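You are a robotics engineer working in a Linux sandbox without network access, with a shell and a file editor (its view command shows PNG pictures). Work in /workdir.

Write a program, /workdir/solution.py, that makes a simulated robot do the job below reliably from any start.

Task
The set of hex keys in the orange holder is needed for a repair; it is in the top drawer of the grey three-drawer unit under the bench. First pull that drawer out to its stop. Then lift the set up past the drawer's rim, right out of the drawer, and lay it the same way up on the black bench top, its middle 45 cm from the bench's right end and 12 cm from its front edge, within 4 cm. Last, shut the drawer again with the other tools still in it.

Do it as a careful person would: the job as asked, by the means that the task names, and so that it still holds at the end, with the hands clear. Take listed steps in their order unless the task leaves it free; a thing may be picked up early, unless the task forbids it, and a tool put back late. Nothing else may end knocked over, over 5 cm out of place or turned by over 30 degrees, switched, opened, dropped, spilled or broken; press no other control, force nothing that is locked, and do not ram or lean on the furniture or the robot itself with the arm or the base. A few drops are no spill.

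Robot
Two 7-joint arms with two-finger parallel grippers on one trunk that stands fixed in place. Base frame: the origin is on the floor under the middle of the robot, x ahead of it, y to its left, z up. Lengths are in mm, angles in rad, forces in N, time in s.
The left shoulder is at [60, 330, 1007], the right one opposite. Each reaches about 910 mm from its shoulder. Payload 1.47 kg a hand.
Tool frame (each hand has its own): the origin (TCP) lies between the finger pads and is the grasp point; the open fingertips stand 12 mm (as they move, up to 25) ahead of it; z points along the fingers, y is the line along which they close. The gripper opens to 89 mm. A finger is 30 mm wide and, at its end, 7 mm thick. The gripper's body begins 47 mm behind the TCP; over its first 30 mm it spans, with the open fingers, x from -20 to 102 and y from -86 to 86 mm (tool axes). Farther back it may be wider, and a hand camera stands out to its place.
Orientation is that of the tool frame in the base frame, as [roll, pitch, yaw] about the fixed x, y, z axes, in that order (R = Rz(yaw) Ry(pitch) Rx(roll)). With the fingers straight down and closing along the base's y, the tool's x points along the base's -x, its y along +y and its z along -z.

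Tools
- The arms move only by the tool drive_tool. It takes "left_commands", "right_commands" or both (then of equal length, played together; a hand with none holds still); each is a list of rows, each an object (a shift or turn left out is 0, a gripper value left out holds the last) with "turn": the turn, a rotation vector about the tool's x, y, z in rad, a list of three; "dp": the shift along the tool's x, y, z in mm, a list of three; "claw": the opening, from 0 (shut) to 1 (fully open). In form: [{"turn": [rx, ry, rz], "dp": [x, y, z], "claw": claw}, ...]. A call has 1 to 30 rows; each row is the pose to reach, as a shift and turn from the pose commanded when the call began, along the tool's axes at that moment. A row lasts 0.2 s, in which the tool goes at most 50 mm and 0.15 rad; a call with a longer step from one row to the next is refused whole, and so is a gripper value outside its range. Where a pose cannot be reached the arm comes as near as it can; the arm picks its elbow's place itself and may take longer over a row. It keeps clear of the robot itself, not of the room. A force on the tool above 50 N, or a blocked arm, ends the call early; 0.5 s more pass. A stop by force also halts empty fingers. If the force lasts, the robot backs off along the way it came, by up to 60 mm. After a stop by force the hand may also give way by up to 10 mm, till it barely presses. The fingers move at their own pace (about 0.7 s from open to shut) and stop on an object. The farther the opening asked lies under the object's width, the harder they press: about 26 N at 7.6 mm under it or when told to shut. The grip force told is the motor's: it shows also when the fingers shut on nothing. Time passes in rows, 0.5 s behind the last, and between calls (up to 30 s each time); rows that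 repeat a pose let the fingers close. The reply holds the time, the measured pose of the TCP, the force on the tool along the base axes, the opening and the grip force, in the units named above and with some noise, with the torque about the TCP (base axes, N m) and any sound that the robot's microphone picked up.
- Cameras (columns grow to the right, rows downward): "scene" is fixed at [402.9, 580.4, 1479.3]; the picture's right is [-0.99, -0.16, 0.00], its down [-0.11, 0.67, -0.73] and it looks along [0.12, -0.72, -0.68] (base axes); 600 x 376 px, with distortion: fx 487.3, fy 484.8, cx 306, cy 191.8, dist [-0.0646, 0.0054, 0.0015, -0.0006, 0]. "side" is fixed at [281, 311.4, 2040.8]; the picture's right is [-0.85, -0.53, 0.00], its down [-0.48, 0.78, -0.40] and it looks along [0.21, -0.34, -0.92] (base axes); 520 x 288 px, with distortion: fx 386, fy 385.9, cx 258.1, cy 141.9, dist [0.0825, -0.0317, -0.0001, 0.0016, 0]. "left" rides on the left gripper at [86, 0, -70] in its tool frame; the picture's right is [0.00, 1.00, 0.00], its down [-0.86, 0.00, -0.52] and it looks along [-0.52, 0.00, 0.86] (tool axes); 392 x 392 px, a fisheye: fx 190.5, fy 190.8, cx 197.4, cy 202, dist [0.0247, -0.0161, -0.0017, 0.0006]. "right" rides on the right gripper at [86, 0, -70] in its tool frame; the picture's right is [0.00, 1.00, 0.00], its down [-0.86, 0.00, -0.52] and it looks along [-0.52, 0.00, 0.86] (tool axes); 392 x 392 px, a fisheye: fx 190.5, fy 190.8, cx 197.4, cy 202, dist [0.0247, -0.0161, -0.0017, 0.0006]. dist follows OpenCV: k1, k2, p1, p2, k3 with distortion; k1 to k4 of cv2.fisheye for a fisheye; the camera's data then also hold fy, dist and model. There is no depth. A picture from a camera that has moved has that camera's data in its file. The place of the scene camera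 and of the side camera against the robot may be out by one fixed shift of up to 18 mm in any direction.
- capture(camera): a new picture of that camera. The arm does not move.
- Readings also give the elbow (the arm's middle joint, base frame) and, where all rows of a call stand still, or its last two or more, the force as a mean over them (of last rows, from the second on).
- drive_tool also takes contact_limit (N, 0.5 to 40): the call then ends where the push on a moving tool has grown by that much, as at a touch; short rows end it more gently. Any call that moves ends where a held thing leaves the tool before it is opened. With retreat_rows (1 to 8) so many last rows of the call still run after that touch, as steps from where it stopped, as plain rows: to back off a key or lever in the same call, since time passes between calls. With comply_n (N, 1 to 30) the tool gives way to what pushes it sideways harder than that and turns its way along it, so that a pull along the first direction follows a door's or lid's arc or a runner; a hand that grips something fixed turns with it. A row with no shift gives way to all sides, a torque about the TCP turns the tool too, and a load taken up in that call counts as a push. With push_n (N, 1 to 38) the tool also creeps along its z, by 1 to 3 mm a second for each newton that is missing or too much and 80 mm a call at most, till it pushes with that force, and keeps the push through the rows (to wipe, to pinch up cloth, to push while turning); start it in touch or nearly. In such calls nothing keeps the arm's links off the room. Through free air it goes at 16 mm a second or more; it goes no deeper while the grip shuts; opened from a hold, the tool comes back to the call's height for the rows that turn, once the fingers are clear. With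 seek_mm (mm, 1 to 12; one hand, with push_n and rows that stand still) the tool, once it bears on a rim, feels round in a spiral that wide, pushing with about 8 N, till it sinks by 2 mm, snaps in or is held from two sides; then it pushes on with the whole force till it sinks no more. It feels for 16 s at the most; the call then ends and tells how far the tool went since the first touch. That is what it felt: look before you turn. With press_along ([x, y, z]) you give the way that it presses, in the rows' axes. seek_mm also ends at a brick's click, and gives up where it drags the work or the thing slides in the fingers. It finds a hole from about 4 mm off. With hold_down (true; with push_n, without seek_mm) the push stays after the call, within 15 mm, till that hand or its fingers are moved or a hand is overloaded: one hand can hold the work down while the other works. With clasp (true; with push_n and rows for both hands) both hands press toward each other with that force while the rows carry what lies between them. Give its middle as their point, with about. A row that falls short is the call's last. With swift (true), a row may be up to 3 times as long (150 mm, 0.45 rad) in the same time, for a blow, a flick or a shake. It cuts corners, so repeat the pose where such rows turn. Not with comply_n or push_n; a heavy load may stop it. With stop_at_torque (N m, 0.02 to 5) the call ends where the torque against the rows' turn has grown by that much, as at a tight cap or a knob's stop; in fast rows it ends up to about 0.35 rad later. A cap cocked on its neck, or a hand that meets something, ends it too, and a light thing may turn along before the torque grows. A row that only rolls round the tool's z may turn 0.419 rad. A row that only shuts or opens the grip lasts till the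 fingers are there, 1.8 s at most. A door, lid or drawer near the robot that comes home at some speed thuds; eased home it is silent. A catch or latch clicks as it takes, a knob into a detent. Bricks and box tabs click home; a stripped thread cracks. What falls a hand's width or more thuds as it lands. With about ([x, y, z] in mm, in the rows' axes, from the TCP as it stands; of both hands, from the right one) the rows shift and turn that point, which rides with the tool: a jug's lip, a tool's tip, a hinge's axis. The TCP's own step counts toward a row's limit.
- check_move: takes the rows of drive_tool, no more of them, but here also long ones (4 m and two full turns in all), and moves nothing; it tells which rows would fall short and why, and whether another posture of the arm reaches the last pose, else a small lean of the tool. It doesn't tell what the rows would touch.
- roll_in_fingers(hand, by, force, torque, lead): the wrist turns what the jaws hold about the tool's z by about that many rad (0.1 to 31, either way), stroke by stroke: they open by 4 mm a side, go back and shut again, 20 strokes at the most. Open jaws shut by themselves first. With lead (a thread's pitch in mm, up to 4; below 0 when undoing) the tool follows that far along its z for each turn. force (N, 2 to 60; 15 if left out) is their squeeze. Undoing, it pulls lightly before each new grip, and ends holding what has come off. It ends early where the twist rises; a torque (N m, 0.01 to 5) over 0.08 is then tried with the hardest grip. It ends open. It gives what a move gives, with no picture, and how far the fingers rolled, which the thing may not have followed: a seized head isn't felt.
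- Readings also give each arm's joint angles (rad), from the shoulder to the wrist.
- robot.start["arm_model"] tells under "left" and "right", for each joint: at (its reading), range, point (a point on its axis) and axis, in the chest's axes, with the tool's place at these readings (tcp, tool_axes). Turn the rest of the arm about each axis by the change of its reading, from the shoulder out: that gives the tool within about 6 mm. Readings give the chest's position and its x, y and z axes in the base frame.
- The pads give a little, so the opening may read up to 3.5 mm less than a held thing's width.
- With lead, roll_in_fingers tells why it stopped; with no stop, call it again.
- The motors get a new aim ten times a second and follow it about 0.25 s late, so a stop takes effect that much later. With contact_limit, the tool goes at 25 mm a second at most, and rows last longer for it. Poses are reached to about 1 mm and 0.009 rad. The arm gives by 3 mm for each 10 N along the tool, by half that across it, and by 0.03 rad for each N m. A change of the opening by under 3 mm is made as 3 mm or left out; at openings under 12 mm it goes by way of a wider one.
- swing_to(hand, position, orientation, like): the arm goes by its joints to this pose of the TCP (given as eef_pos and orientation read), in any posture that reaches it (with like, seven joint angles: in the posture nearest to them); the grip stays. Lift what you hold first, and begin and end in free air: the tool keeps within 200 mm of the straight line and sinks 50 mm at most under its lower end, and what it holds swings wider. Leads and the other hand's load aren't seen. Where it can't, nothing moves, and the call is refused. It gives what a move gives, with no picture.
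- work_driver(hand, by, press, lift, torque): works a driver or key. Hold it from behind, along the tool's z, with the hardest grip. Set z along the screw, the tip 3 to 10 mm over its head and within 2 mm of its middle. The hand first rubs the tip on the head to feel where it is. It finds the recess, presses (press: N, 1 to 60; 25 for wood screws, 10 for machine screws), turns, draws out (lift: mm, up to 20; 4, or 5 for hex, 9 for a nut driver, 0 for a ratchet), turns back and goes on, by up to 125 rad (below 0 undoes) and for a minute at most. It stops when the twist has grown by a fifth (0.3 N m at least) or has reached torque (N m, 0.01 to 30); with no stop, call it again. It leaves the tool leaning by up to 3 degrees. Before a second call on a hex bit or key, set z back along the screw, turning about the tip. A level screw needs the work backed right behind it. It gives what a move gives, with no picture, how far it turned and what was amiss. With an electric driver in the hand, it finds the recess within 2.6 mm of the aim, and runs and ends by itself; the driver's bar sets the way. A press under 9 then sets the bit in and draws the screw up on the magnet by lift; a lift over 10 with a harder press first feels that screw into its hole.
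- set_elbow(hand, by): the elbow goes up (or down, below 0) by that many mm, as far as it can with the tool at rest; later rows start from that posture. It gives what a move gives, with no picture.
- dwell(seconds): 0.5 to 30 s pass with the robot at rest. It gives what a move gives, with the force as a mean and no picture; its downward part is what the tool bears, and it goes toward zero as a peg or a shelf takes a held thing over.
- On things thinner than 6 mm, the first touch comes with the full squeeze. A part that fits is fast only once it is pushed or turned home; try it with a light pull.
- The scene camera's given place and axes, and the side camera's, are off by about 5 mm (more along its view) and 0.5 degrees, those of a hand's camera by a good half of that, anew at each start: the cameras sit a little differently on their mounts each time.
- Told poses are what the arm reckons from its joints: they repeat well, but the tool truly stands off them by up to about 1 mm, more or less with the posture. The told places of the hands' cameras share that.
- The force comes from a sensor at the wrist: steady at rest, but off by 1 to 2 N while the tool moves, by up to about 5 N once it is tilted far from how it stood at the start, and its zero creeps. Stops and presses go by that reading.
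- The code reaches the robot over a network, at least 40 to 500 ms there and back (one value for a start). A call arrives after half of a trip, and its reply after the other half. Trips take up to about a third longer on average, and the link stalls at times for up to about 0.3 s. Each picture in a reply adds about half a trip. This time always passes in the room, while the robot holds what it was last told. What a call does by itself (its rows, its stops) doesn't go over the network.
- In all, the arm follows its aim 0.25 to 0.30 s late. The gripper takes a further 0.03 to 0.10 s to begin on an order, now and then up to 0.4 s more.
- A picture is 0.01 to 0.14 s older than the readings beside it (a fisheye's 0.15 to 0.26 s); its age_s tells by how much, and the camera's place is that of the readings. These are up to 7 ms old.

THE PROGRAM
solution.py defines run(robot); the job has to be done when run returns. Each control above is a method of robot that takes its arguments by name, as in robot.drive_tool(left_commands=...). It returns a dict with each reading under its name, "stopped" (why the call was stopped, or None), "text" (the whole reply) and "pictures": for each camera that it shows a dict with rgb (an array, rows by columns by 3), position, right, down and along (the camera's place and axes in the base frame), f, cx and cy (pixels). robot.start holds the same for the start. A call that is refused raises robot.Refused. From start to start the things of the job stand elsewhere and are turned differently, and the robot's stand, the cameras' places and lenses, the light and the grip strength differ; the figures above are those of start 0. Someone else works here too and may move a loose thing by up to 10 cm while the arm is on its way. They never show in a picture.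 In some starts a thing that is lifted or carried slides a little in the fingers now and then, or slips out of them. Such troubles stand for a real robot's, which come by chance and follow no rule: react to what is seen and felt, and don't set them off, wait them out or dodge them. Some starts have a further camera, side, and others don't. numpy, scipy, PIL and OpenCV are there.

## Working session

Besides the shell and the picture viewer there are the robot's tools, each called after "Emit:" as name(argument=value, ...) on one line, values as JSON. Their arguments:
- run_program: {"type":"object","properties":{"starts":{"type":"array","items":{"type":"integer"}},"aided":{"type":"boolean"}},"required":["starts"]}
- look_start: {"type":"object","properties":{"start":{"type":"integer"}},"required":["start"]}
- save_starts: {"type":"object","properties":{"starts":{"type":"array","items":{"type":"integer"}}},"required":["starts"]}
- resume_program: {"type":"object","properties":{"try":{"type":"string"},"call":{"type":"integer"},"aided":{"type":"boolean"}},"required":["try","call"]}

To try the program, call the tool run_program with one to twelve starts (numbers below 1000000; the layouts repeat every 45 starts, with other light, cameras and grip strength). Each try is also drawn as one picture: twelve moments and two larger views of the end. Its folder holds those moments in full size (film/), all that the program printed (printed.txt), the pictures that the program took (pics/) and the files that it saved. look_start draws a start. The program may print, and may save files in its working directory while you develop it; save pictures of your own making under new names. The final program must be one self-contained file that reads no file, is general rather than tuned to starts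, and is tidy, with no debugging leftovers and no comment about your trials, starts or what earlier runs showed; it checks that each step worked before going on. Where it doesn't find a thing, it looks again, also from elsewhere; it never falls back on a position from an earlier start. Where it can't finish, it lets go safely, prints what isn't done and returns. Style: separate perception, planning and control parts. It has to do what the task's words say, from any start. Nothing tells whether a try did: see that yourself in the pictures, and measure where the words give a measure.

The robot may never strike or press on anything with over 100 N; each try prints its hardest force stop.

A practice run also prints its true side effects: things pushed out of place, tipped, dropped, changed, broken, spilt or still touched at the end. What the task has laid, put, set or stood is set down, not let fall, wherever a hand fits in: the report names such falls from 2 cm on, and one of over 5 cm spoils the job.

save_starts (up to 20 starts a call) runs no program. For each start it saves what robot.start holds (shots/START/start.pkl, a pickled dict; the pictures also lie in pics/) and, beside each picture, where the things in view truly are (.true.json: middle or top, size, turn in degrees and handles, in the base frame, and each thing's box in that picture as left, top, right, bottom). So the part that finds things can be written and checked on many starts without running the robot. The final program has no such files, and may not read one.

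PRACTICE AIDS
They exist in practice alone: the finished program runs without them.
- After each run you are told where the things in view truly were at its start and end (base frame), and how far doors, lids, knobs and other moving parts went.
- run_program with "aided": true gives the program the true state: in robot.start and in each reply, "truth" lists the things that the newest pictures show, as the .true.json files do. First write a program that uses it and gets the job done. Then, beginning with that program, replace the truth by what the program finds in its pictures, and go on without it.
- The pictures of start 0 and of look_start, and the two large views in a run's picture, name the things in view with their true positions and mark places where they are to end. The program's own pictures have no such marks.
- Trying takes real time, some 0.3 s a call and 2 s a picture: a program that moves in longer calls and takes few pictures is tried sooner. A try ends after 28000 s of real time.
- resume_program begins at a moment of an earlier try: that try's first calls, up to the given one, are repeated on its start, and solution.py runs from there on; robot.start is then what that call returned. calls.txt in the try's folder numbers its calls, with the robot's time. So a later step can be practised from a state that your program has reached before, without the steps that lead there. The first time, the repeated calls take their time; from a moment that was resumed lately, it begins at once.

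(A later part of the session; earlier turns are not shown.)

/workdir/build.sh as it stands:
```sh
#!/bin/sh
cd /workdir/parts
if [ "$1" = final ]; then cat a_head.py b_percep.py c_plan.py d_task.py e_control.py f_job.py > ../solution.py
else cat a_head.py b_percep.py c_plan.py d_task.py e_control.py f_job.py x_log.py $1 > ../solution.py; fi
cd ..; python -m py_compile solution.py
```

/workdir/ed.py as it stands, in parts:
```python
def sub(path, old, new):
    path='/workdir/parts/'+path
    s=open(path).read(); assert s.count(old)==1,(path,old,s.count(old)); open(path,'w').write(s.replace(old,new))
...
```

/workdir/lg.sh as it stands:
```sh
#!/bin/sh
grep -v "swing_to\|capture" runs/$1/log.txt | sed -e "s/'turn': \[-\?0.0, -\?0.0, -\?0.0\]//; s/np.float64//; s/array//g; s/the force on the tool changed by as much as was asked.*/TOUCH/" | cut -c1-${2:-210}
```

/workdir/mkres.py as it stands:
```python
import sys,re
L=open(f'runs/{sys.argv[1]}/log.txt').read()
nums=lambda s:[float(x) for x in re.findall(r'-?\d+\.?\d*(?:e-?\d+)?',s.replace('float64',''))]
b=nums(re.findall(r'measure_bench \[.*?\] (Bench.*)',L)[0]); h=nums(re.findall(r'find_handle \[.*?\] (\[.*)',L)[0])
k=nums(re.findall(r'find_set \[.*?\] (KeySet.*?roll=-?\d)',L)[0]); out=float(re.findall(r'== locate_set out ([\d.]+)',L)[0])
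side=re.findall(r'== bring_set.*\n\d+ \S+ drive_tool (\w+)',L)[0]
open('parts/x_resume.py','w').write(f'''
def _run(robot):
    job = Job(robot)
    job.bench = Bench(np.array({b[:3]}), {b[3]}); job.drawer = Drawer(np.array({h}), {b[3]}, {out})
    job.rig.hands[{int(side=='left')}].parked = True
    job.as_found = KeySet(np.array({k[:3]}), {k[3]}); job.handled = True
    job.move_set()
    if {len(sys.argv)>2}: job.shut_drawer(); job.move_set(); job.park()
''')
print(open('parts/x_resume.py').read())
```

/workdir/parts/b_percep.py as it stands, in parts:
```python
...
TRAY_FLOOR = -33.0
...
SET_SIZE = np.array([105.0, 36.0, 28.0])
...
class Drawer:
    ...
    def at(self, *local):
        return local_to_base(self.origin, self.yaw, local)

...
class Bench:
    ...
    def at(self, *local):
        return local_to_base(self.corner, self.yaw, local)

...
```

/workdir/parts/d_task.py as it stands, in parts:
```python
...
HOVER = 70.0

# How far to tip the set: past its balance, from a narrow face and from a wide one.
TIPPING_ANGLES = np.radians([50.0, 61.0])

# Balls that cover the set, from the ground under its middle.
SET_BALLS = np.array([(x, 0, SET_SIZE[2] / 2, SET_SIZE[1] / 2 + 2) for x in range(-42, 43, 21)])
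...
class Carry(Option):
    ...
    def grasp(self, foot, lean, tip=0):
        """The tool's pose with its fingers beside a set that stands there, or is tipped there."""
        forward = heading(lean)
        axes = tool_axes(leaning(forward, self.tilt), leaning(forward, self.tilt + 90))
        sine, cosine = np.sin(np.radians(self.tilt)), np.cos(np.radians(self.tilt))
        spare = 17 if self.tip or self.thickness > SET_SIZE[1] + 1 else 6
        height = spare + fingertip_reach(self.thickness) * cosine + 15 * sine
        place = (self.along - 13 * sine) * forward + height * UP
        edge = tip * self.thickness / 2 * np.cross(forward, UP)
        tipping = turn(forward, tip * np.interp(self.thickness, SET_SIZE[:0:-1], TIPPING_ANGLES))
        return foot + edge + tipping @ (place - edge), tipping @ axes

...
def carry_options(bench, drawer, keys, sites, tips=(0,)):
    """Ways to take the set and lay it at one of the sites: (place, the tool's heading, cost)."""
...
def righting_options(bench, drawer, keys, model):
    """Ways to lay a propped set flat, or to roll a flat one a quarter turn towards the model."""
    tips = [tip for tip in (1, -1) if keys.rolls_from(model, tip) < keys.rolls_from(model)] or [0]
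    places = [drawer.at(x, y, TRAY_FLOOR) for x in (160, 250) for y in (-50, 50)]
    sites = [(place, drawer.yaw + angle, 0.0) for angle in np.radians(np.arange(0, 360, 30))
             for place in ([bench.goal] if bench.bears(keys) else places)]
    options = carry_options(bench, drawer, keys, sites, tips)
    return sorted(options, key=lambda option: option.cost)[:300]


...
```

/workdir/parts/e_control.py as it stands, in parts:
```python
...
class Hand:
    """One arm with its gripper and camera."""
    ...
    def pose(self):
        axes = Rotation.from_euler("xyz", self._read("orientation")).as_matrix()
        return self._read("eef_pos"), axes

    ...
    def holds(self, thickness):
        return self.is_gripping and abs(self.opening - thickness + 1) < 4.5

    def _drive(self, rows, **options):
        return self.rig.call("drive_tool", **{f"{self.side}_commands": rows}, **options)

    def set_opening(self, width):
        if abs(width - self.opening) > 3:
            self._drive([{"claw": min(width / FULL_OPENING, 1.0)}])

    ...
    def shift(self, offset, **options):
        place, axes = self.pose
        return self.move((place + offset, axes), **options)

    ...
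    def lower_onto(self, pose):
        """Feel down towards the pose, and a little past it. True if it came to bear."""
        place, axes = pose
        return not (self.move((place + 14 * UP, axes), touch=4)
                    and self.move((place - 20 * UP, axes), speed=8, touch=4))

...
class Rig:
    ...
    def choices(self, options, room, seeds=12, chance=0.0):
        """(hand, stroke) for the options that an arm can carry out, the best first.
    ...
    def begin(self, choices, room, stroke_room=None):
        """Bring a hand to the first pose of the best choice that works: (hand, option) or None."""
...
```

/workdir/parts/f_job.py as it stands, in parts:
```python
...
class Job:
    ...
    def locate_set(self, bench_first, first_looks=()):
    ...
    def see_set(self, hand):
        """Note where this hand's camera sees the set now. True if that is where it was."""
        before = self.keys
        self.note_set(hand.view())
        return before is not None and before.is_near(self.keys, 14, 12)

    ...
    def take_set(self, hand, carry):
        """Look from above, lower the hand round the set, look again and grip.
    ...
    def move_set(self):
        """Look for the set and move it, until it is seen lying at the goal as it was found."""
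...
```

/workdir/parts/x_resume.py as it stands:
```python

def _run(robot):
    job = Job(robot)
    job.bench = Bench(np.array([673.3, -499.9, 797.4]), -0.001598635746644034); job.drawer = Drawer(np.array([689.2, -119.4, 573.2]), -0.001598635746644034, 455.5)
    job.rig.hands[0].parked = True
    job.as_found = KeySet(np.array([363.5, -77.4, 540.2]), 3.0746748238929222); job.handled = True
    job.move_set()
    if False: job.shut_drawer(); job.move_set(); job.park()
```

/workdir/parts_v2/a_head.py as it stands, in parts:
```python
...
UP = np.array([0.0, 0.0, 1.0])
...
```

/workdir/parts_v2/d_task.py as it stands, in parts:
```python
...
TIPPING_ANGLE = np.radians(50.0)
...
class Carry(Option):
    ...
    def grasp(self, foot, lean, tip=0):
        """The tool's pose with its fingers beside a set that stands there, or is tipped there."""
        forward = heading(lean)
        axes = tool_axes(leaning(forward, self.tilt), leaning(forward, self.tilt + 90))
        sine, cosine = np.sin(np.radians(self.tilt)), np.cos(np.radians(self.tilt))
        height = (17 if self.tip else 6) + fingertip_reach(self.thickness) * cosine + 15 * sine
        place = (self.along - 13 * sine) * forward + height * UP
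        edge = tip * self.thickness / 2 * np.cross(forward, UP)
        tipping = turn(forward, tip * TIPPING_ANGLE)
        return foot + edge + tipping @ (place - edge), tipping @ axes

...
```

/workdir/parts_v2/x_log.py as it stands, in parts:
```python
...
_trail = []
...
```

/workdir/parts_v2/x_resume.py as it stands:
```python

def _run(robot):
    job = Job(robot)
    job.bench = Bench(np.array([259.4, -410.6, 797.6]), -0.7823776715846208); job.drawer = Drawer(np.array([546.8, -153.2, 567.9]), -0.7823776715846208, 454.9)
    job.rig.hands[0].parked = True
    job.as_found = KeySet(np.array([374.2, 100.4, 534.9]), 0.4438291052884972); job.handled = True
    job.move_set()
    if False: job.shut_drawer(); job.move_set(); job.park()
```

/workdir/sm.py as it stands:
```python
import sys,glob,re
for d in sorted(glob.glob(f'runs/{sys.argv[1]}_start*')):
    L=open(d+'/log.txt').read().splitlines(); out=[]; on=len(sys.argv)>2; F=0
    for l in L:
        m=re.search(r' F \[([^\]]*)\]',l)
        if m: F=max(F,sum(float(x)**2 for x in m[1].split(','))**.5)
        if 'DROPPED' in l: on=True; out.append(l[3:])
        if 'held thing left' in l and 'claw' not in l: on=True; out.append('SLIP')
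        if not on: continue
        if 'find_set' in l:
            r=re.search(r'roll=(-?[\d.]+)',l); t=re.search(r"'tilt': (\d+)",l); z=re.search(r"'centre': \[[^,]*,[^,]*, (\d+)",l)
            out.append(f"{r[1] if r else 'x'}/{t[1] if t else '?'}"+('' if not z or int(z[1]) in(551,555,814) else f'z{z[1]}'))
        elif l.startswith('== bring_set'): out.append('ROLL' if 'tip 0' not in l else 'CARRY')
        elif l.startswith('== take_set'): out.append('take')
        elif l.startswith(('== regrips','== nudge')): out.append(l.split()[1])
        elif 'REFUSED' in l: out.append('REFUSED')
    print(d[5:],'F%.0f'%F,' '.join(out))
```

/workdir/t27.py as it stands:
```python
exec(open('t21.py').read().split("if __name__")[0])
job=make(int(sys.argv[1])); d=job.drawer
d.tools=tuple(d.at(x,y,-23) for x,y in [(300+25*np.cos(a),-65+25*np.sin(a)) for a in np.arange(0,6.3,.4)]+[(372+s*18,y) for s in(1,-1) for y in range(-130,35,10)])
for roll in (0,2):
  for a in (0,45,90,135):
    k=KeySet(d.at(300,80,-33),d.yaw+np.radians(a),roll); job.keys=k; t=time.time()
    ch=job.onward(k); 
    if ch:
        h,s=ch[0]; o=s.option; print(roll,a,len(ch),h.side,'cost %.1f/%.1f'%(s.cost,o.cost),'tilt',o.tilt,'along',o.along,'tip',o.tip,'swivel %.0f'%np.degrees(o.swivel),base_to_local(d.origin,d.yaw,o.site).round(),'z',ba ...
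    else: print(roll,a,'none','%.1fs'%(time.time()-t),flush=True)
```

```bash
cd /workdir && cat > tmp/e5.py <<'E'
import sys; sys.path.insert(0,'/workdir')
from ed import *
sub('d_task.py','''
# How far to tip the set: past its balance, from a narrow face and from a wide one.
TIPPING_ANGLES = np.radians([50.0, 61.0])
''','TIPPING_ANGLE = np.radians(54.0)\n')
sub('d_task.py','tip * np.interp(self.thickness, SET_SIZE[:0:-1], TIPPING_ANGLES)','tip * TIPPING_ANGLE')
sub('d_task.py','spare = 17 if self.tip or self.thickness > SET_SIZE[1] + 1 else 6','spare = 17 if self.thickness > SET_SIZE[1] + 1 else 13 if self.tip else 6')
sub('d_task.py','for y in (-50, 50)]','for y in (-80, 80)]')
E
python tmp/e5.py; sed -i 's/for roll in (0,2)/for roll in (1,2)/; s/for a in (0,45,90,135)/for a in (0,90)/' t27.py; export OMP_NUM_THREADS=1 OPENBLAS_NUM_THREADS=1; ( (python t27.py 5; python t27.py 23; python t27.py 29) > tmp/a.txt 2>&1 & (python t27.py 8; python t27.py 15; python t27.py 14) > tmp/b.txt 2>&1; wait); cat tmp/a.txt tmp/b.txt | cut -c1-115; ./build.sh x_resume.py
```

```text
1 0 246 right cost 1.2/0.1 tilt 0 along 0 tip 1 swivel -30 [160. -80. -33.] z [-0.4  -0.7  -0.59] 5.6s
1 90 210 right cost 2.2/0.5 tilt 0 along 0 tip -1 swivel -120 [160. -80. -33.] z [-0.4  -0.7  -0.59] 5.4s
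2 0 338 left cost 1.3/0.7 tilt 0 along 0 tip -1 swivel 150 [160. -80. -33.] z [-0.4  -0.7  -0.59] 8.8s
2 90 372 left cost 1.1/0.3 tilt 0 along 0 tip -1 swivel 60 [160. -80. -33.] z [-0.4  -0.7  -0.59] 9.0s
1 0 212 left cost 1.5/0.1 tilt 0 along 0 tip -1 swivel -30 [160. -80. -33.] z [-0.4  -0.7  -0.59] 5.5s
1 90 161 left cost 1.3/0.3 tilt 0 along 0 tip 1 swivel 60 [250.  80. -33.] z [ 0.4   0.7  -0.59] 5.1s
2 0 291 left cost 1.0/0.1 tilt 0 along 0 tip -1 swivel -30 [250.  80. -33.] z [ 0.4   0.7  -0.59] 8.9s
2 90 301 left cost 1.2/0.3 tilt 0 along 0 tip -1 swivel 60 [160. -80. -33.] z [-0.4  -0.7  -0.59] 8.2s
1 0 258 right cost 1.2/0.1 tilt 0 along 0 tip 1 swivel -30 [160. -80. -33.] z [-0.4  -0.7  -0.59] 5.3s
1 90 206 right cost 2.2/0.5 tilt 0 along 0 tip -1 swivel -120 [160. -80. -33.] z [-0.4  -0.7  -0.59] 5.6s
2 0 343 left cost 1.3/0.7 tilt 0 along 0 tip -1 swivel 150 [160. -80. -33.] z [-0.4  -0.7  -0.59] 9.3s
2 90 368 left cost 1.2/0.3 tilt 0 along 0 tip -1 swivel 60 [160. -80. -33.] z [-0.4  -0.7  -0.59] 8.8s
1 0 104 left cost 2.0/0.1 tilt 0 along 0 tip -1 swivel -30 [160. -80. -33.] z [-0.4  -0.7  -0.59] 4.9s
1 90 121 left cost 1.8/0.5 tilt 0 along 0 tip -1 swivel -120 [160. -80. -33.] z [-0.4  -0.7  -0.59] 5.0s
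2 0 245 left cost 1.1/0.1 tilt 0 along 0 tip 1 swivel 30 [160.  80. -33.] z [-0.4   0.7  -0.59] 7.9s
2 90 180 left cost 1.2/0.3 tilt 0 along 0 tip 1 swivel -60 [160.  80. -33.] z [-0.4   0.7  -0.59] 8.8s
1 0 361 left cost 1.3/0.1 tilt 0 along 0 tip -1 swivel -30 [160. -80. -33.] z [-0.4  -0.7  -0.59] 6.2s
1 90 107 left cost 1.5/0.5 tilt 0 along 0 tip 1 swivel 120 [160.  80. -33.] z [-0.4   0.7  -0.59] 5.5s
2 0 373 left cost 0.9/0.1 tilt 0 along 0 tip -1 swivel 30 [160.  80. -33.] z [-0.4   0.7  -0.59] 9.9s
2 90 337 left cost 1.0/0.3 tilt 0 along 0 tip -1 swivel -60 [160.  80. -33.] z [-0.4   0.7  -0.59] 10.1s
1 0 299 left cost 1.5/0.1 tilt 0 along 0 tip -1 swivel -30 [160. -80. -33.] z [-0.4  -0.7  -0.59] 5.8s
1 90 230 left cost 1.4/0.3 tilt 0 along 0 tip 1 swivel 60 [250.  80. -33.] z [ 0.4   0.7  -0.59] 6.6s
2 0 408 left cost 0.9/0.1 tilt 0 along 0 tip -1 swivel -30 [250.  80. -33.] z [ 0.4   0.7  -0.59] 9.4s
2 90 409 left cost 1.2/0.3 tilt 0 along 0 tip 1 swivel 60 [250.  80. -33.] z [ 0.4   0.7  -0.59] 8.5s
```

Emit:
resume_program(try="023_start50", call=69, aided=true)

```text
start 50: the program ran to its end; ended at 541 s after 278 calls; force stops 0; side effects: none; picture: runs/025_start50/film.png
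truly, at the start (base frame, mm): top drawer unit drawer middle [931.0, -120.0, 554.0], slid to 0.0 (shut 0.0, open 455.0); right bench end top [820.0, -250.0, 800.0], turned -90.0 degrees
truly, at the end (base frame, mm): top drawer unit drawer middle [476.0, -120.0, 554.0], slid to 455.0 (shut 0.0, open 455.0); hex key set middle [795.0, -50.0, 814.0], turned -25.0 degrees; right bench end top [820.0, -250.0, 800.0], turned -90.0 degrees; rechargeable battery middle [966.0, -100.0, 811.0], turned -90.0 degrees; charge button middle [990.0, 0.0, 825.0], slid to -0.0 (shut 0.0, open 2.0); rechargeable battery middle [988.0, -100.0, 811.0], turned -90.0 degrees; grey battery tray middle [1000.0, -100.0, 807.0], turned 0.0 degrees; right charger contact middle [1018.0, 6.0, 834.0], slid to -0.0 (shut 0.0, open 3.0); alkaline battery middle [1010.0, -100.0, 811.0], turned -90.0 degrees; left charger contact middle [1018.0, 34.0, 834.0], slid to -0.0 (shut 0.0, open 3.0); battery charger middle [1020.0, 20.0, 819.0], turned -90.0 degrees; alkaline battery middle [1032.0, -100.0, 811.0], turned -90.0 degrees; ink pad middle [1020.0, -215.0, 808.0], turned -90.0 degrees; repair ticket middle [770.0, -330.0, 800.0], turned -85.0 degrees; cooling fan rotor middle [1010.0, 160.0, 810.0], turned to -0.0 degrees (shut 0.0, open 360.0); small cooling fan middle [1010.0, 160.0, 809.0], turned -90.0 degrees
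truly, parts that move: top drawer unit drawer slides from 0 (shut) to 455 (open) mm: 0 at the start, 0 to 455 on the way, 455 at the end; middle drawer unit drawer slides from 0 (shut) to 455 (open) mm: 0 at the start, 0 to 0 on the way, 0 at the end; kitchen scale tare button slides from 0 (shut) to 2 (open) mm: -0 at the start, -0 to -0 on the way, -0 at the end; cooling fan rotor turns from 0 (shut) to 360 (open) degrees: -0 at the start, -0 to -0 on the way, -0 at the end; ultrasonic start button slides from 0 (shut) to 2 (open) mm: -0 at the start, -0 to -0 on the way, -0 at the end; charge button slides from 0 (shut) to 2 (open) mm: -0 at the start, -0 to -0 on the way, -0 at the end; right charger contact slides from 0 (shut) to 3 (open) mm: -0 at the start, -0 to -0 on the way, -0 at the end; left charger contact slides from 0 (shut) to 3 (open) mm: -0 at the start, -0 to -0 on the way, -0 at the end
ls ls ts ls ts ts bs ls ts bs ls ts bs ls ts bs ls ts bs ls ts ls ts bs ls ts bs ls ts bs ts bs
```

```bash
cd /workdir && python sm.py 025 all; ./lg.sh 025_start50 190 | grep -A2 "} 4 p.*TOUCH" | cut -c1-170
```

```text
025_start50 F4 1/132z560 1/132z560 take 1/132z560 x/153z558 2/153z558 1/153z558 take 2/153z558 0.5/153z558 take 0.5/153z558 0.5/153z558 CARRY SLIP 2/163z557 2/163z557 take 2/163z557 2/163z557 ROLL SLIP 2/180 2/180 take 2/180 2/180 ROLL SLIP 2/180 2/180 take 2/180 2/180 ROLL SLIP 2/180 2/180 take 2/180 2/180 ROLL SLIP 2/180 2/180 take 2/180 2/180 2/180 take 2/180 2/180 ROLL -1/90 -1/90 take 1/90 1/90 ROLL SLIP 1/90 -1/90 take 1/90 1/90 ROLL 0/0 take 0/0 0/0 CARRY 0/0
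199 415.3 drive_tool right 22 {'dp': [-6.49, -27.91, 18.46], } 4 p [427.1, -174.6, 577.2] F [1.6, 2.6, 0.3] T [-0.17, 0.11, -0.08] o 36.0 25.0 stopped in row 13 (right ha
200 416.3 drive_tool right 1 {'claw': 0.48}  p [427.0, -174.6, 577.2] F [1.5, 2.8, 0.1] T [-0.15, 0.08, -0.07] o 43.7 0.1  
201 419.0 drive_tool right 10 {'dp': [8.39, -17.51, -22.87], } 6 p [452.4, -160.6, 577.1] F [1.6, 2.5, 0.2] T [-0.16, 0.09, -0.1] o 43.7 0.0  
--
251 495.1 drive_tool right 22 {'dp': [0.51, -27.87, 19.26], } 4 p [412.0, -70.4, 572.1] F [-0.4, 1.9, -1.9] T [0.19, 0.2, 0.06] o 28.1 24.7 stopped in row 12 (right hand)
252 496.1 drive_tool right 1 {'claw': 0.39}  p [412.2, -70.6, 572.2] F [-0.4, 0.7, -2.1] T [0.16, 0.15, 0.05] o 35.5 0.4  
253 499.1 drive_tool right 11 {'dp': [-0.01, -17.68, -24.24], } 6 p [426.6, -96.8, 572.4] F [-0.6, 1.0, -1.9] T [0.17, 0.16, 0.04] o 35.5 0.1  
--
274 536.8 drive_tool right 22 {'dp': [-19.48, -0.18, 28.39], } 4 p [787.5, -47.2, 838.3] F [0.6, -0.8, -0.1] T [-0.02, 0.06, 0.02] o 36.0 24.7 stopped in row 9 (right han
275 538.2 drive_tool right 1 {'claw': 0.61}  p [787.5, -47.2, 838.3] F [0.8, -0.7, -0.3] T [0.03, 0.04, 0.02] o 54.5 0.0  
276 539.4 drive_tool right 3 {'dp': [40.16, 0.15, -57.34], }  p [787.3, -47.1, 907.5] F [0.8, -0.8, -1.1] T [0.0, -0.03, 0.01] o 54.5 0.0  
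```

```bash
cd /workdir && for r in 024_start50 025_start50; do grep -v "swing_to\|capture\|find_set\|check_move" runs/$r/log.txt | awk '/== bring_set/{k=0; hdr=$3" "$4" "$6" "$8} /drive_tool/{k++} /left the tool/{match($0,/stopped in row [0-9]+/); r=substr($0,RSTART+11,RLENGTH-11); match($0,/ o [0-9.]+ [0-9.]+/); o=substr($0,RSTART,RLENGTH); match($0,/ p \[[^]]*\]/); print hdr, "| leg",k, r"/"$5, substr($0,RSTART,RLENGTH), o, "t",$2}'; done; grep -h "heard" runs/02[45]_start50/log.txt | grep -v "left the tool" | cut -c1-150 | head
```

```text
tilt 0 0 1 | leg 1 row 3/3  p [393.0, -169.8, 631.6]  o 0.0 18.4 t 267.4
tilt 0 0 -1 | leg 1 row 3/3  p [485.0, -70.8, 631.5]  o 0.0 20.6 t 434.3
tilt 0 0 1 | leg 1 row 3/3  p [484.8, -70.3, 631.4]  o 1.2 3.2 t 522.2
tilt 0 22 1 | leg 1 row 3/3  p [410.6, -183.6, 631.9]  o 0.0 20.4 t 648.0
tilt 0 0 1 | leg 1 row 3/3  p [394.7, -164.6, 631.9]  o 0.0 20.2 t 684.6
tilt 0 22 1 | leg 6 row 6/21  p [431.6, -90.3, 585.1]  o 0.0 18.7 t 786.1
tilt 0 0 1 | leg 3 row 5/6  p [392.5, -157.8, 631.8]  o 0.0 20.1 t 828.4
tilt 0 22 -1 | leg 4 row 7/9  p [426.5, -156.3, 620.1]  o 0.0 20.3 t 867.6
tilt 20 0 0 | leg 3 row 4/6  p [513.4, -62.9, 841.9]  o 0.0 20.4 t 958.0
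tilt 35 0 0 | leg 1 row 3/3  p [605.8, -80.5, 633.3]  o 0.0 13.4 t 191.9
tilt 35 0 -1 | leg 2 row 5/6  p [503.2, -127.2, 632.1]  o 0.0 17.8 t 228.5
tilt 20 0 -1 | leg 4 row 10/10  p [423.8, -175.2, 616.6]  o 0.0 19.8 t 271.9
tilt 20 0 -1 | leg 4 row 12/12  p [423.2, -175.7, 615.4]  o 0.0 20.3 t 311.7
tilt 0 0 -1 | leg 1 row 3/3  p [391.2, -217.1, 627.8]  o 0.0 18.9 t 348.2
tilt 0 0 1 | leg 1 row 3/3  p [417.2, -176.8, 628.1]  o 0.0 20.5 t 449.8
```

```bash
cd /workdir && cp parts/* parts_v2/ && ./build.sh && awk 'length>100{print FILENAME": "FNR}' parts/[a-f]_*.py; python -m pyflakes parts/../solution.py 2>&1 | head
```

```text
python3.13: No module named pyflakes
```

Emit:
run_program(starts=[59,74,113,71,64,67], aided=true)

```text
start 59: the program ran to its end; ended at 301 s after 149 calls; force stops 0; side effects: none; picture: runs/026_start59/film.png
truly, at the start (base frame, mm): top drawer unit drawer middle [931.0, -20.0, 554.0], slid to 0.0 (shut 0.0, open 455.0); right bench end top [820.0, -150.0, 800.0], turned -90.0 degrees; repair ticket middle [770.0, -230.0, 800.0], turned -85.0 degrees
truly, at the end (base frame, mm): top drawer unit drawer middle [931.0, -20.0, 554.0], slid to 0.0 (shut 0.0, open 455.0); hex key set middle [799.0, 53.0, 814.0], turned -155.0 degrees; right bench end top [820.0, -150.0, 800.0], turned -90.0 degrees
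truly, parts that move: top drawer unit drawer slides from 0 (shut) to 455 (open) mm: 0 at the start, 0 to 455 on the way, 0 at the end; kitchen scale tare button slides from 0 (shut) to 2 (open) mm: -0 at the start, -0 to -0 on the way, -0 at the end; charge button slides from 0 (shut) to 2 (open) mm: -0 at the start, -0 to -0 on the way, -0 at the end; middle drawer unit drawer slides from 0 (shut) to 455 (open) mm: 0 at the start, 0 to 0 on the way, 0 at the end; cooling fan rotor turns from 0 (shut) to 360 (open) degrees: -0 at the start, -0 to -0 on the way, -0 at the end; battery test button slides from 0 (shut) to 2 (open) mm: -0 at the start, -0 to -0 on the way, -0 at the end; right charger contact slides from 0 (shut) to 3 (open) mm: -0 at the start, -0 to -0 on the way, -0 at the end; left charger contact slides from 0 (shut) to 3 (open) mm: -0 at the start, -0 to -0 on the way, -0 at the end
Done: the set lies on the bench and the drawer is shut.
sb gtd gtd ls r ns ts bs ls ts bs gtd gtd lad ls

start 74: the program ran to its end; ended at 347 s after 195 calls; force stops 0; side effects: none; picture: runs/026_start74/film.png
truly, at the start (base frame, mm): top drawer unit drawer middle [931.0, -120.0, 554.0], slid to 0.0 (shut 0.0, open 455.0); right bench end top [820.0, -250.0, 800.0], turned -90.0 degrees
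truly, at the end (base frame, mm): top drawer unit drawer middle [931.0, -120.0, 554.0], slid to 0.0 (shut 0.0, open 455.0); hex key set middle [791.0, -51.0, 814.0], turned -155.0 degrees; right bench end top [820.0, -250.0, 800.0], turned -90.0 degrees
truly, parts that move: top drawer unit drawer slides from 0 (shut) to 455 (open) mm: 0 at the start, 0 to 455 on the way, 0 at the end; kitchen scale tare button slides from 0 (shut) to 2 (open) mm: -0 at the start, -0 to -0 on the way, -0 at the end; middle drawer unit drawer slides from 0 (shut) to 455 (open) mm: 0 at the start, 0 to 0 on the way, 0 at the end; charge button slides from 0 (shut) to 2 (open) mm: -0 at the start, -0 to -0 on the way, -0 at the end; cooling fan rotor turns from 0 (shut) to 360 (open) degrees: -0 at the start, -0 to -0 on the way, -0 at the end; right charger contact slides from 0 (shut) to 3 (open) mm: -0 at the start, -0 to -0 on the way, -0 at the end; left charger contact slides from 0 (shut) to 3 (open) mm: -0 at the start, -0 to -0 on the way, -0 at the end; battery test button slides from 0 (shut) to 2 (open) mm: -0 at the start, -0 to -0 on the way, -0 at the end
Done: the set lies on the bench and the drawer is shut.
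sb gtd gtd ls ts bs ls ts bs ts bs ls ts bs ts bs gtd gtd lad ls

start 113: the program ran to its end; ended at 239 s after 122 calls; force stops 0; side effects: none; picture: runs/026_start113/film.png
truly, at the start (base frame, mm): top drawer unit drawer middle [1031.0, -20.0, 554.0], slid to 0.0 (shut 0.0, open 455.0); right bench end top [920.0, -150.0, 800.0], turned -90.0 degrees; repair ticket middle [870.0, -230.0, 800.0], turned -85.0 degrees
truly, at the end (base frame, mm): top drawer unit drawer middle [1031.0, -20.0, 554.0], slid to -0.0 (shut 0.0, open 455.0); hex key set middle [884.0, 50.0, 814.0], turned 25.0 degrees; right bench end top [920.0, -150.0, 800.0], turned -90.0 degrees
truly, parts that move: top drawer unit drawer slides from 0 (shut) to 455 (open) mm: 0 at the start, 0 to 455 on the way, -0 at the end; kitchen scale tare button slides from 0 (shut) to 2 (open) mm: -0 at the start, -0 to -0 on the way, -0 at the end; charge button slides from 0 (shut) to 2 (open) mm: -0 at the start, -0 to -0 on the way, -0 at the end; middle drawer unit drawer slides from 0 (shut) to 455 (open) mm: 0 at the start, 0 to 0 on the way, 0 at the end; cooling fan rotor turns from 0 (shut) to 360 (open) degrees: -0 at the start, -0 to -0 on the way, -0 at the end; battery test button slides from 0 (shut) to 2 (open) mm: -0 at the start, -0 to -0 on the way, -0 at the end
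Done: the set lies on the bench and the drawer is shut.
sb gtd gtd ls ts bs gtd gtd lad ls

start 71: the program ran to its end; ended at 688 s after 370 calls; force stops 0; side effects: none; picture: runs/026_start71/film.png
truly, at the start (base frame, mm): top drawer unit drawer middle [981.0, -70.0, 554.0], slid to 0.0 (shut 0.0, open 455.0); right bench end top [870.0, -200.0, 800.0], turned -90.0 degrees
truly, at the end (base frame, mm): top drawer unit drawer middle [981.0, -70.0, 554.0], slid to 0.0 (shut 0.0, open 455.0); hex key set middle [835.0, 1.0, 814.0], turned -25.0 degrees; right bench end top [870.0, -200.0, 800.0], turned -90.0 degrees
truly, parts that move: top drawer unit drawer slides from 0 (shut) to 455 (open) mm: 0 at the start, 0 to 455 on the way, 0 at the end; kitchen scale tare button slides from 0 (shut) to 2 (open) mm: -0 at the start, -0 to -0 on the way, -0 at the end; charge button slides from 0 (shut) to 2 (open) mm: -0 at the start, -0 to -0 on the way, -0 at the end; middle drawer unit drawer slides from 0 (shut) to 455 (open) mm: 0 at the start, 0 to 0 on the way, 0 at the end; battery test button slides from 0 (shut) to 2 (open) mm: -0 at the start, -0 to -0 on the way, -0 at the end; cooling fan rotor turns from 0 (shut) to 360 (open) degrees: -0 at the start, -0 to -0 on the way, -0 at the end; right charger contact slides from 0 (shut) to 3 (open) mm: -0 at the start, -0 to -0 on the way, -0 at the end; left charger contact slides from 0 (shut) to 3 (open) mm: -0 at the start, -0 to -0 on the way, -0 at the end
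Done: the set lies on the bench and the drawer is shut.
sb gtd gtd ls ts bs ts bs ls ts bs ls ts bs ls ts bs ls r ts bs ls ts bs ls ts bs ts bs ts bs ts bs ts bs gtd gtd lad ls

start 64: the program ran to its end; ended at 230 s after 132 calls; force stops 0; side effects: none; picture: runs/026_start64/film.png
truly, at the start (base frame, mm): top drawer unit drawer middle [981.0, -70.0, 554.0], slid to 0.0 (shut 0.0, open 455.0); right bench end top [870.0, -200.0, 800.0], turned -90.0 degrees; repair ticket middle [820.0, -280.0, 800.0], turned -85.0 degrees
truly, at the end (base frame, mm): top drawer unit drawer middle [981.0, -70.0, 554.0], slid to -0.0 (shut 0.0, open 455.0); hex key set middle [842.0, -3.0, 814.0], turned -155.0 degrees; right bench end top [870.0, -200.0, 800.0], turned -90.0 degrees
truly, parts that move: top drawer unit drawer slides from 0 (shut) to 455 (open) mm: 0 at the start, 0 to 455 on the way, -0 at the end; kitchen scale tare button slides from 0 (shut) to 2 (open) mm: -0 at the start, -0 to -0 on the way, -0 at the end; charge button slides from 0 (shut) to 2 (open) mm: -0 at the start, -0 to -0 on the way, -0 at the end; middle drawer unit drawer slides from 0 (shut) to 455 (open) mm: 0 at the start, 0 to 0 on the way, 0 at the end; cooling fan rotor turns from 0 (shut) to 360 (open) degrees: -0 at the start, -0 to -0 on the way, -0 at the end; left charger contact slides from 0 (shut) to 3 (open) mm: -0 at the start, -0 to -0 on the way, -0 at the end; battery test button slides from 0 (shut) to 2 (open) mm: -0 at the start, -0 to -0 on the way, -0 at the end
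Done: the set lies on the bench and the drawer is shut.
sb gtd gtd ls ts bs ls ts bs gtd gtd lad ls

start 67: the program ran to its end; ended at 203 s after 112 calls; force stops 0; side effects: none; picture: runs/026_start67/film.png
truly, at the start (base frame, mm): top drawer unit drawer middle [931.0, -70.0, 554.0], slid to 0.0 (shut 0.0, open 455.0); right bench end top [820.0, -200.0, 800.0], turned -90.0 degrees
truly, at the end (base frame, mm): top drawer unit drawer middle [931.0, -70.0, 554.0], slid to 0.0 (shut 0.0, open 455.0); hex key set middle [789.0, -2.0, 814.0], turned -130.0 degrees; right bench end top [820.0, -200.0, 800.0], turned -90.0 degrees
truly, parts that move: top drawer unit drawer slides from 0 (shut) to 455 (open) mm: 0 at the start, 0 to 455 on the way, 0 at the end; kitchen scale tare button slides from 0 (shut) to 2 (open) mm: -0 at the start, -0 to -0 on the way, -0 at the end; battery test button slides from 0 (shut) to 2 (open) mm: -0 at the start, -0 to -0 on the way, -0 at the end; charge button slides from 0 (shut) to 2 (open) mm: -0 at the start, -0 to -0 on the way, -0 at the end; middle drawer unit drawer slides from 0 (shut) to 455 (open) mm: 0 at the start, 0 to 0 on the way, 0 at the end; cooling fan rotor turns from 0 (shut) to 360 (open) degrees: -0 at the start, -0 to -0 on the way, -0 at the end; right charger contact slides from 0 (shut) to 3 (open) mm: -0 at the start, -0 to -0 on the way, -0 at the end; left charger contact slides from 0 (shut) to 3 (open) mm: -0 at the start, -0 to -0 on the way, -0 at the end
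Done: the set lies on the bench and the drawer is shut.
sb gtd gtd ls ts bs gtd gtd lad ls
```

```bash
cd /workdir && python sm.py 026 all | cut -c1-700; for r in 026_start59 026_start74 026_start71 026_start64; do echo $r; grep -v "swing_to\|capture\|find_set\|check_move" runs/$r/log.txt | awk '/== bring_set/{k=0; hdr=$3" "$4" "$6" "$8" sw"$10} /drive_tool/{k++} /left the tool/{match($0,/stopped in row [0-9]+/); r=substr($0,RSTART+11,RLENGTH-11); match($0,/ o [0-9.]+ [0-9.]+/); o=substr($0,RSTART,RLENGTH); match($0,/ p \[[^]]*\]/); print "  ",hdr, "| leg",k, r"/"$5, substr($0,RSTART,RLENGTH), o, "t",$2}'; done
```

```text
026_start113 F5 0/0 take 0/0 0/0 CARRY 0/0 0/0
026_start59 F11 0/0 regrips nudge_set 0/0 0/0 take 0/0 0/0 CARRY SLIP x/0 0/0 take 0/0 0/0 CARRY 0/0 0/0
026_start64 F5 0/0 take 0/0 0/0 CARRY SLIP x/0 0/0 take 0/0 0/0 CARRY 0/0 0/0
026_start67 F6 0/0 take 0/0 0/0 CARRY 0/0 0/0
026_start71 F10 0/0 take 0/0 0/0 CARRY SLIP 0/0 take 0/0 0/0 CARRY SLIP x/0 0/0 take 0/0 0/0 CARRY SLIP 1/180 2/180 take 2/180 2/180 ROLL 1/90 1/90 take 1/90 1/90 ROLL SLIP 1/90 1/90 regrips take 1/90 -1/90 CARRY 1/90 1/90 take 1/90 1/90 ROLL SLIP 1/90 1/90 take 1/90 1/90 ROLL 0/0 take 0/0 0/0 CARRY SLIP 0/0 take 0/0 0/0 CARRY SLIP 0/0 take 0/0 0/0 CARRY SLIP 0/0 take 0/0 0/0 CARRY 0/0 0/0
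026_start74 F8 REFUSED 0/0 take 0/0 0/0 CARRY SLIP x/0 0/0 take 0/0 0/0 CARRY SLIP 0/0 take 0/0 0/0 CARRY SLIP x/0 0/0 take 0/0 0/0 CARRY SLIP 0/0 take 0/0 0/0 CARRY 0/0 0/0
026_start59
   tilt 35 0 0 sw-73 | leg 3 row 7/7  p [561.6, 71.4, 870.6]  o 0.0 21.7 t 176.2
026_start74
   tilt 35 0 0 sw72 | leg 3 row 4/7  p [499.5, -22.9, 837.6]  o 0.0 20.6 t 126.6
   tilt 20 0 0 sw89 | leg 1 row 5/6  p [475.4, -29.2, 662.2]  o 0.0 21.5 t 155.7
   tilt 20 0 0 sw83 | leg 2 row 4/5  p [443.5, -31.9, 775.6]  o 0.0 22.3 t 181.4
   tilt 20 0 0 sw-119 | leg 1 row 6/6  p [474.3, -29.3, 684.8]  o 0.0 20.9 t 220.9
026_start71
   tilt 35 0 0 sw165 | leg 1 row 5/6  p [460.1, -33.9, 662.6]  o 0.0 22.3 t 123.6
   tilt 35 0 0 sw161 | leg 3 row 7/15  p [530.7, -8.3, 829.2]  o 0.0 22.3 t 153.3
   tilt 35 0 0 sw85 | leg 3 row 6/8  p [556.3, -8.2, 843.9]  o 0.0 22.5 t 186.4
   tilt 0 0 1 sw120 | leg 3 row 4/11  p [531.3, -25.4, 623.9]  o 0.0 23.2 t 276.0
   tilt 0 0 -1 sw-1 | leg 2 row 4/4  p [502.5, -104.5, 622.8]  o 0.0 20.8 t 397.8
   tilt 35 0 0 sw-123 | leg 1 row 4/6  p [524.5, -33.0, 652.4]  o 0.0 22.6 t 487.3
   tilt 35 0 0 sw6 | leg 1 row 6/6  p [511.4, -22.0, 690.1]  o 0.0 21.9 t 527.0
   tilt 35 0 0 sw7 | leg 1 row 6/6  p [481.8, -30.1, 699.1]  o 0.0 20.8 t 551.5
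026_start64
   tilt 35 0 0 sw30 | leg 2 row 2/5  p [474.8, -1.5, 731.9]  o 0.0 22.6 t 109.7
```

```bash
cd /workdir && grep -n "take_set" -A1 runs/026_start71/log.txt | head -2 | cut -c1-100; grep -B3 "== take_set" runs/026_start71/log.txt | head -4 | cut -c1-80; python mkres.py 026_start71 > /dev/null; python - <<'E'
s=open('/workdir/parts/x_resume.py').read()
s=s[:s.index('    job.move_set()')]+'''    stepped = Hand.grip
    def plain(s, thickness):
        s._drive([{"claw": 0.0}]); return s.holds(thickness)
    job.locate_set(False); out = []
    for k in range(28):
        Hand.grip = (stepped, plain)[k % 2]
        site = job.drawer.at(200, 40, TRAY_FLOOR)
        opts = [o for o in carry_options(job.bench, job.drawer, job.keys, [(site, job.drawer.yaw + a, 0) for a in (0.6, -0.6)]) if o.tilt == 20 and o.along == 0]
        begun = job.rig.begin(job.rig.choices(opts, job.room), job.room)
        if not begun: break
        hand, move = begun
        carry = job.take_set(hand, move)
        if carry:
            ok = hand.shift(60 * UP) and hand.shift(-20 * job.drawer.left) and hand.shift(20 * job.drawer.left) and hand.shift(-25 * UP)
            out.append(('S', 'P')[k % 2] + ('ok' if ok else 'LOST'))
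            if ok: hand.lower_onto(carry.poses[1]); out[-1] += '%+.0f' % (hand.pose[0][2] - carry.poses[1][0][2])
            hand.set_opening(carry.opening); hand.shift(HOVER * UP)
        job.see_set(hand)
        if not job.keys: job.locate_set(False)
    print(*out); _trail.clear()
'''
open('/workdir/parts/x_cmp.py','w').write(s)
E
./build.sh x_cmp.py
```

```text
63:== take_set tilt 35 along 0 tip 0 swivel 165 cost 1.4 site [835.8   0.5 796. ] out 452.5
64-61 capture right
57 109.3 swing_to right dev 0.05 p [475.9, -14.8, 648.4] F [0.3, -0.1, 0.2] T [0
58 111.1 swing_to right dev 0.06 p [450.5, -31.2, 639.7] F [0.4, 0.0, 0.2] T [0.
59 check_move right every row is in reach
== take_set tilt 35 along 0 tip 0 swivel 165 cost 1.4 site [835.8   0.5 796. ] o
```

```bash
cd /workdir && ls && cat build.sh && cat parts/x_cmp.py && wc -l parts/*.py
```

```text
__pycache__
build.sh
dev.py
dv.py
ed.py
grid.py
kin.py
lg.sh
list.py
log.txt
mkres.py
mont.py
parts
parts_v1
parts_v2
pics
res.py
runs
shots
sm.py
solution.py
start0
t1.py
t10.py
t11.py
t12.py
t13.py
t14.py
t15.py
t16.py
t17.py
t18.py
t19.py
t2.py
t20.py
t21.py
t22.py
t23.py
t24.py
t25.py
t26.py
t27.py
t28.py
t29.py
t3.py
t30.py
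t4.py
t5.py
t6.py
t7.py
t8.py
t9.py
tmp
#!/bin/sh
cd /workdir/parts
if [ "$1" = final ]; then cat a_head.py b_percep.py c_plan.py d_task.py e_control.py f_job.py > ../solution.py
else cat a_head.py b_percep.py c_plan.py d_task.py e_control.py f_job.py x_log.py $1 > ../solution.py; fi
cd ..; python -m py_compile solution.py

def _run(robot):
    job = Job(robot)
    job.bench = Bench(np.array([716.3, -449.6, 796.0]), 0.0010460200942117542); job.drawer = Drawer(np.array([736.2, -71.5, 568.5]), 0.0010460200942117542, 452.5)
    job.rig.hands[0].parked = True
    job.as_found = KeySet(np.array([445.1, -36.4, 535.5]), 0.6934751691032836); job.handled = True
    stepped = Hand.grip
    def plain(s, thickness):
        s._drive([{"claw": 0.0}]); return s.holds(thickness)
    job.locate_set(False); out = []
    for k in range(28):
        Hand.grip = (stepped, plain)[k % 2]
        site = job.drawer.at(200, 40, TRAY_FLOOR)
        opts = [o for o in carry_options(job.bench, job.drawer, job.keys, [(site, job.drawer.yaw + a, 0) for a in (0.6, -0.6)]) if o.tilt == 20 and o.along == 0]
        begun = job.rig.begin(job.rig.choices(opts, job.room), job.room)
        if not begun: break
        hand, move = begun
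        carry = job.take_set(hand, move)
        if carry:
            ok = hand.shift(60 * UP) and hand.shift(-20 * job.drawer.left) and hand.shift(20 * job.drawer.left) and hand.shift(-25 * UP)
            out.append(('S', 'P')[k % 2] + ('ok' if ok else 'LOST'))
            if ok: hand.lower_onto(carry.poses[1]); out[-1] += '%+.0f' % (hand.pose[0][2] - carry.poses[1][0][2])
            hand.set_opening(carry.opening); hand.shift(HOVER * UP)
        job.see_set(hand)
        if not job.keys: job.locate_set(False)
    print(*out); _trail.clear()
   72 parts/a_head.py
  425 parts/b_percep.py
  344 parts/c_plan.py
  340 parts/d_task.py
  216 parts/e_control.py
  297 parts/f_job.py
   16 parts/x_aid.py
   26 parts/x_cmp.py
   17 parts/x_drag.py
   19 parts/x_drop.py
   83 parts/x_explore.py
   17 parts/x_fault.py
   12 parts/x_grip.py
   57 parts/x_log.py
    8 parts/x_resume.py
    7 parts/x_resume34.py
   13 parts/x_ring.py
 1969 total
```

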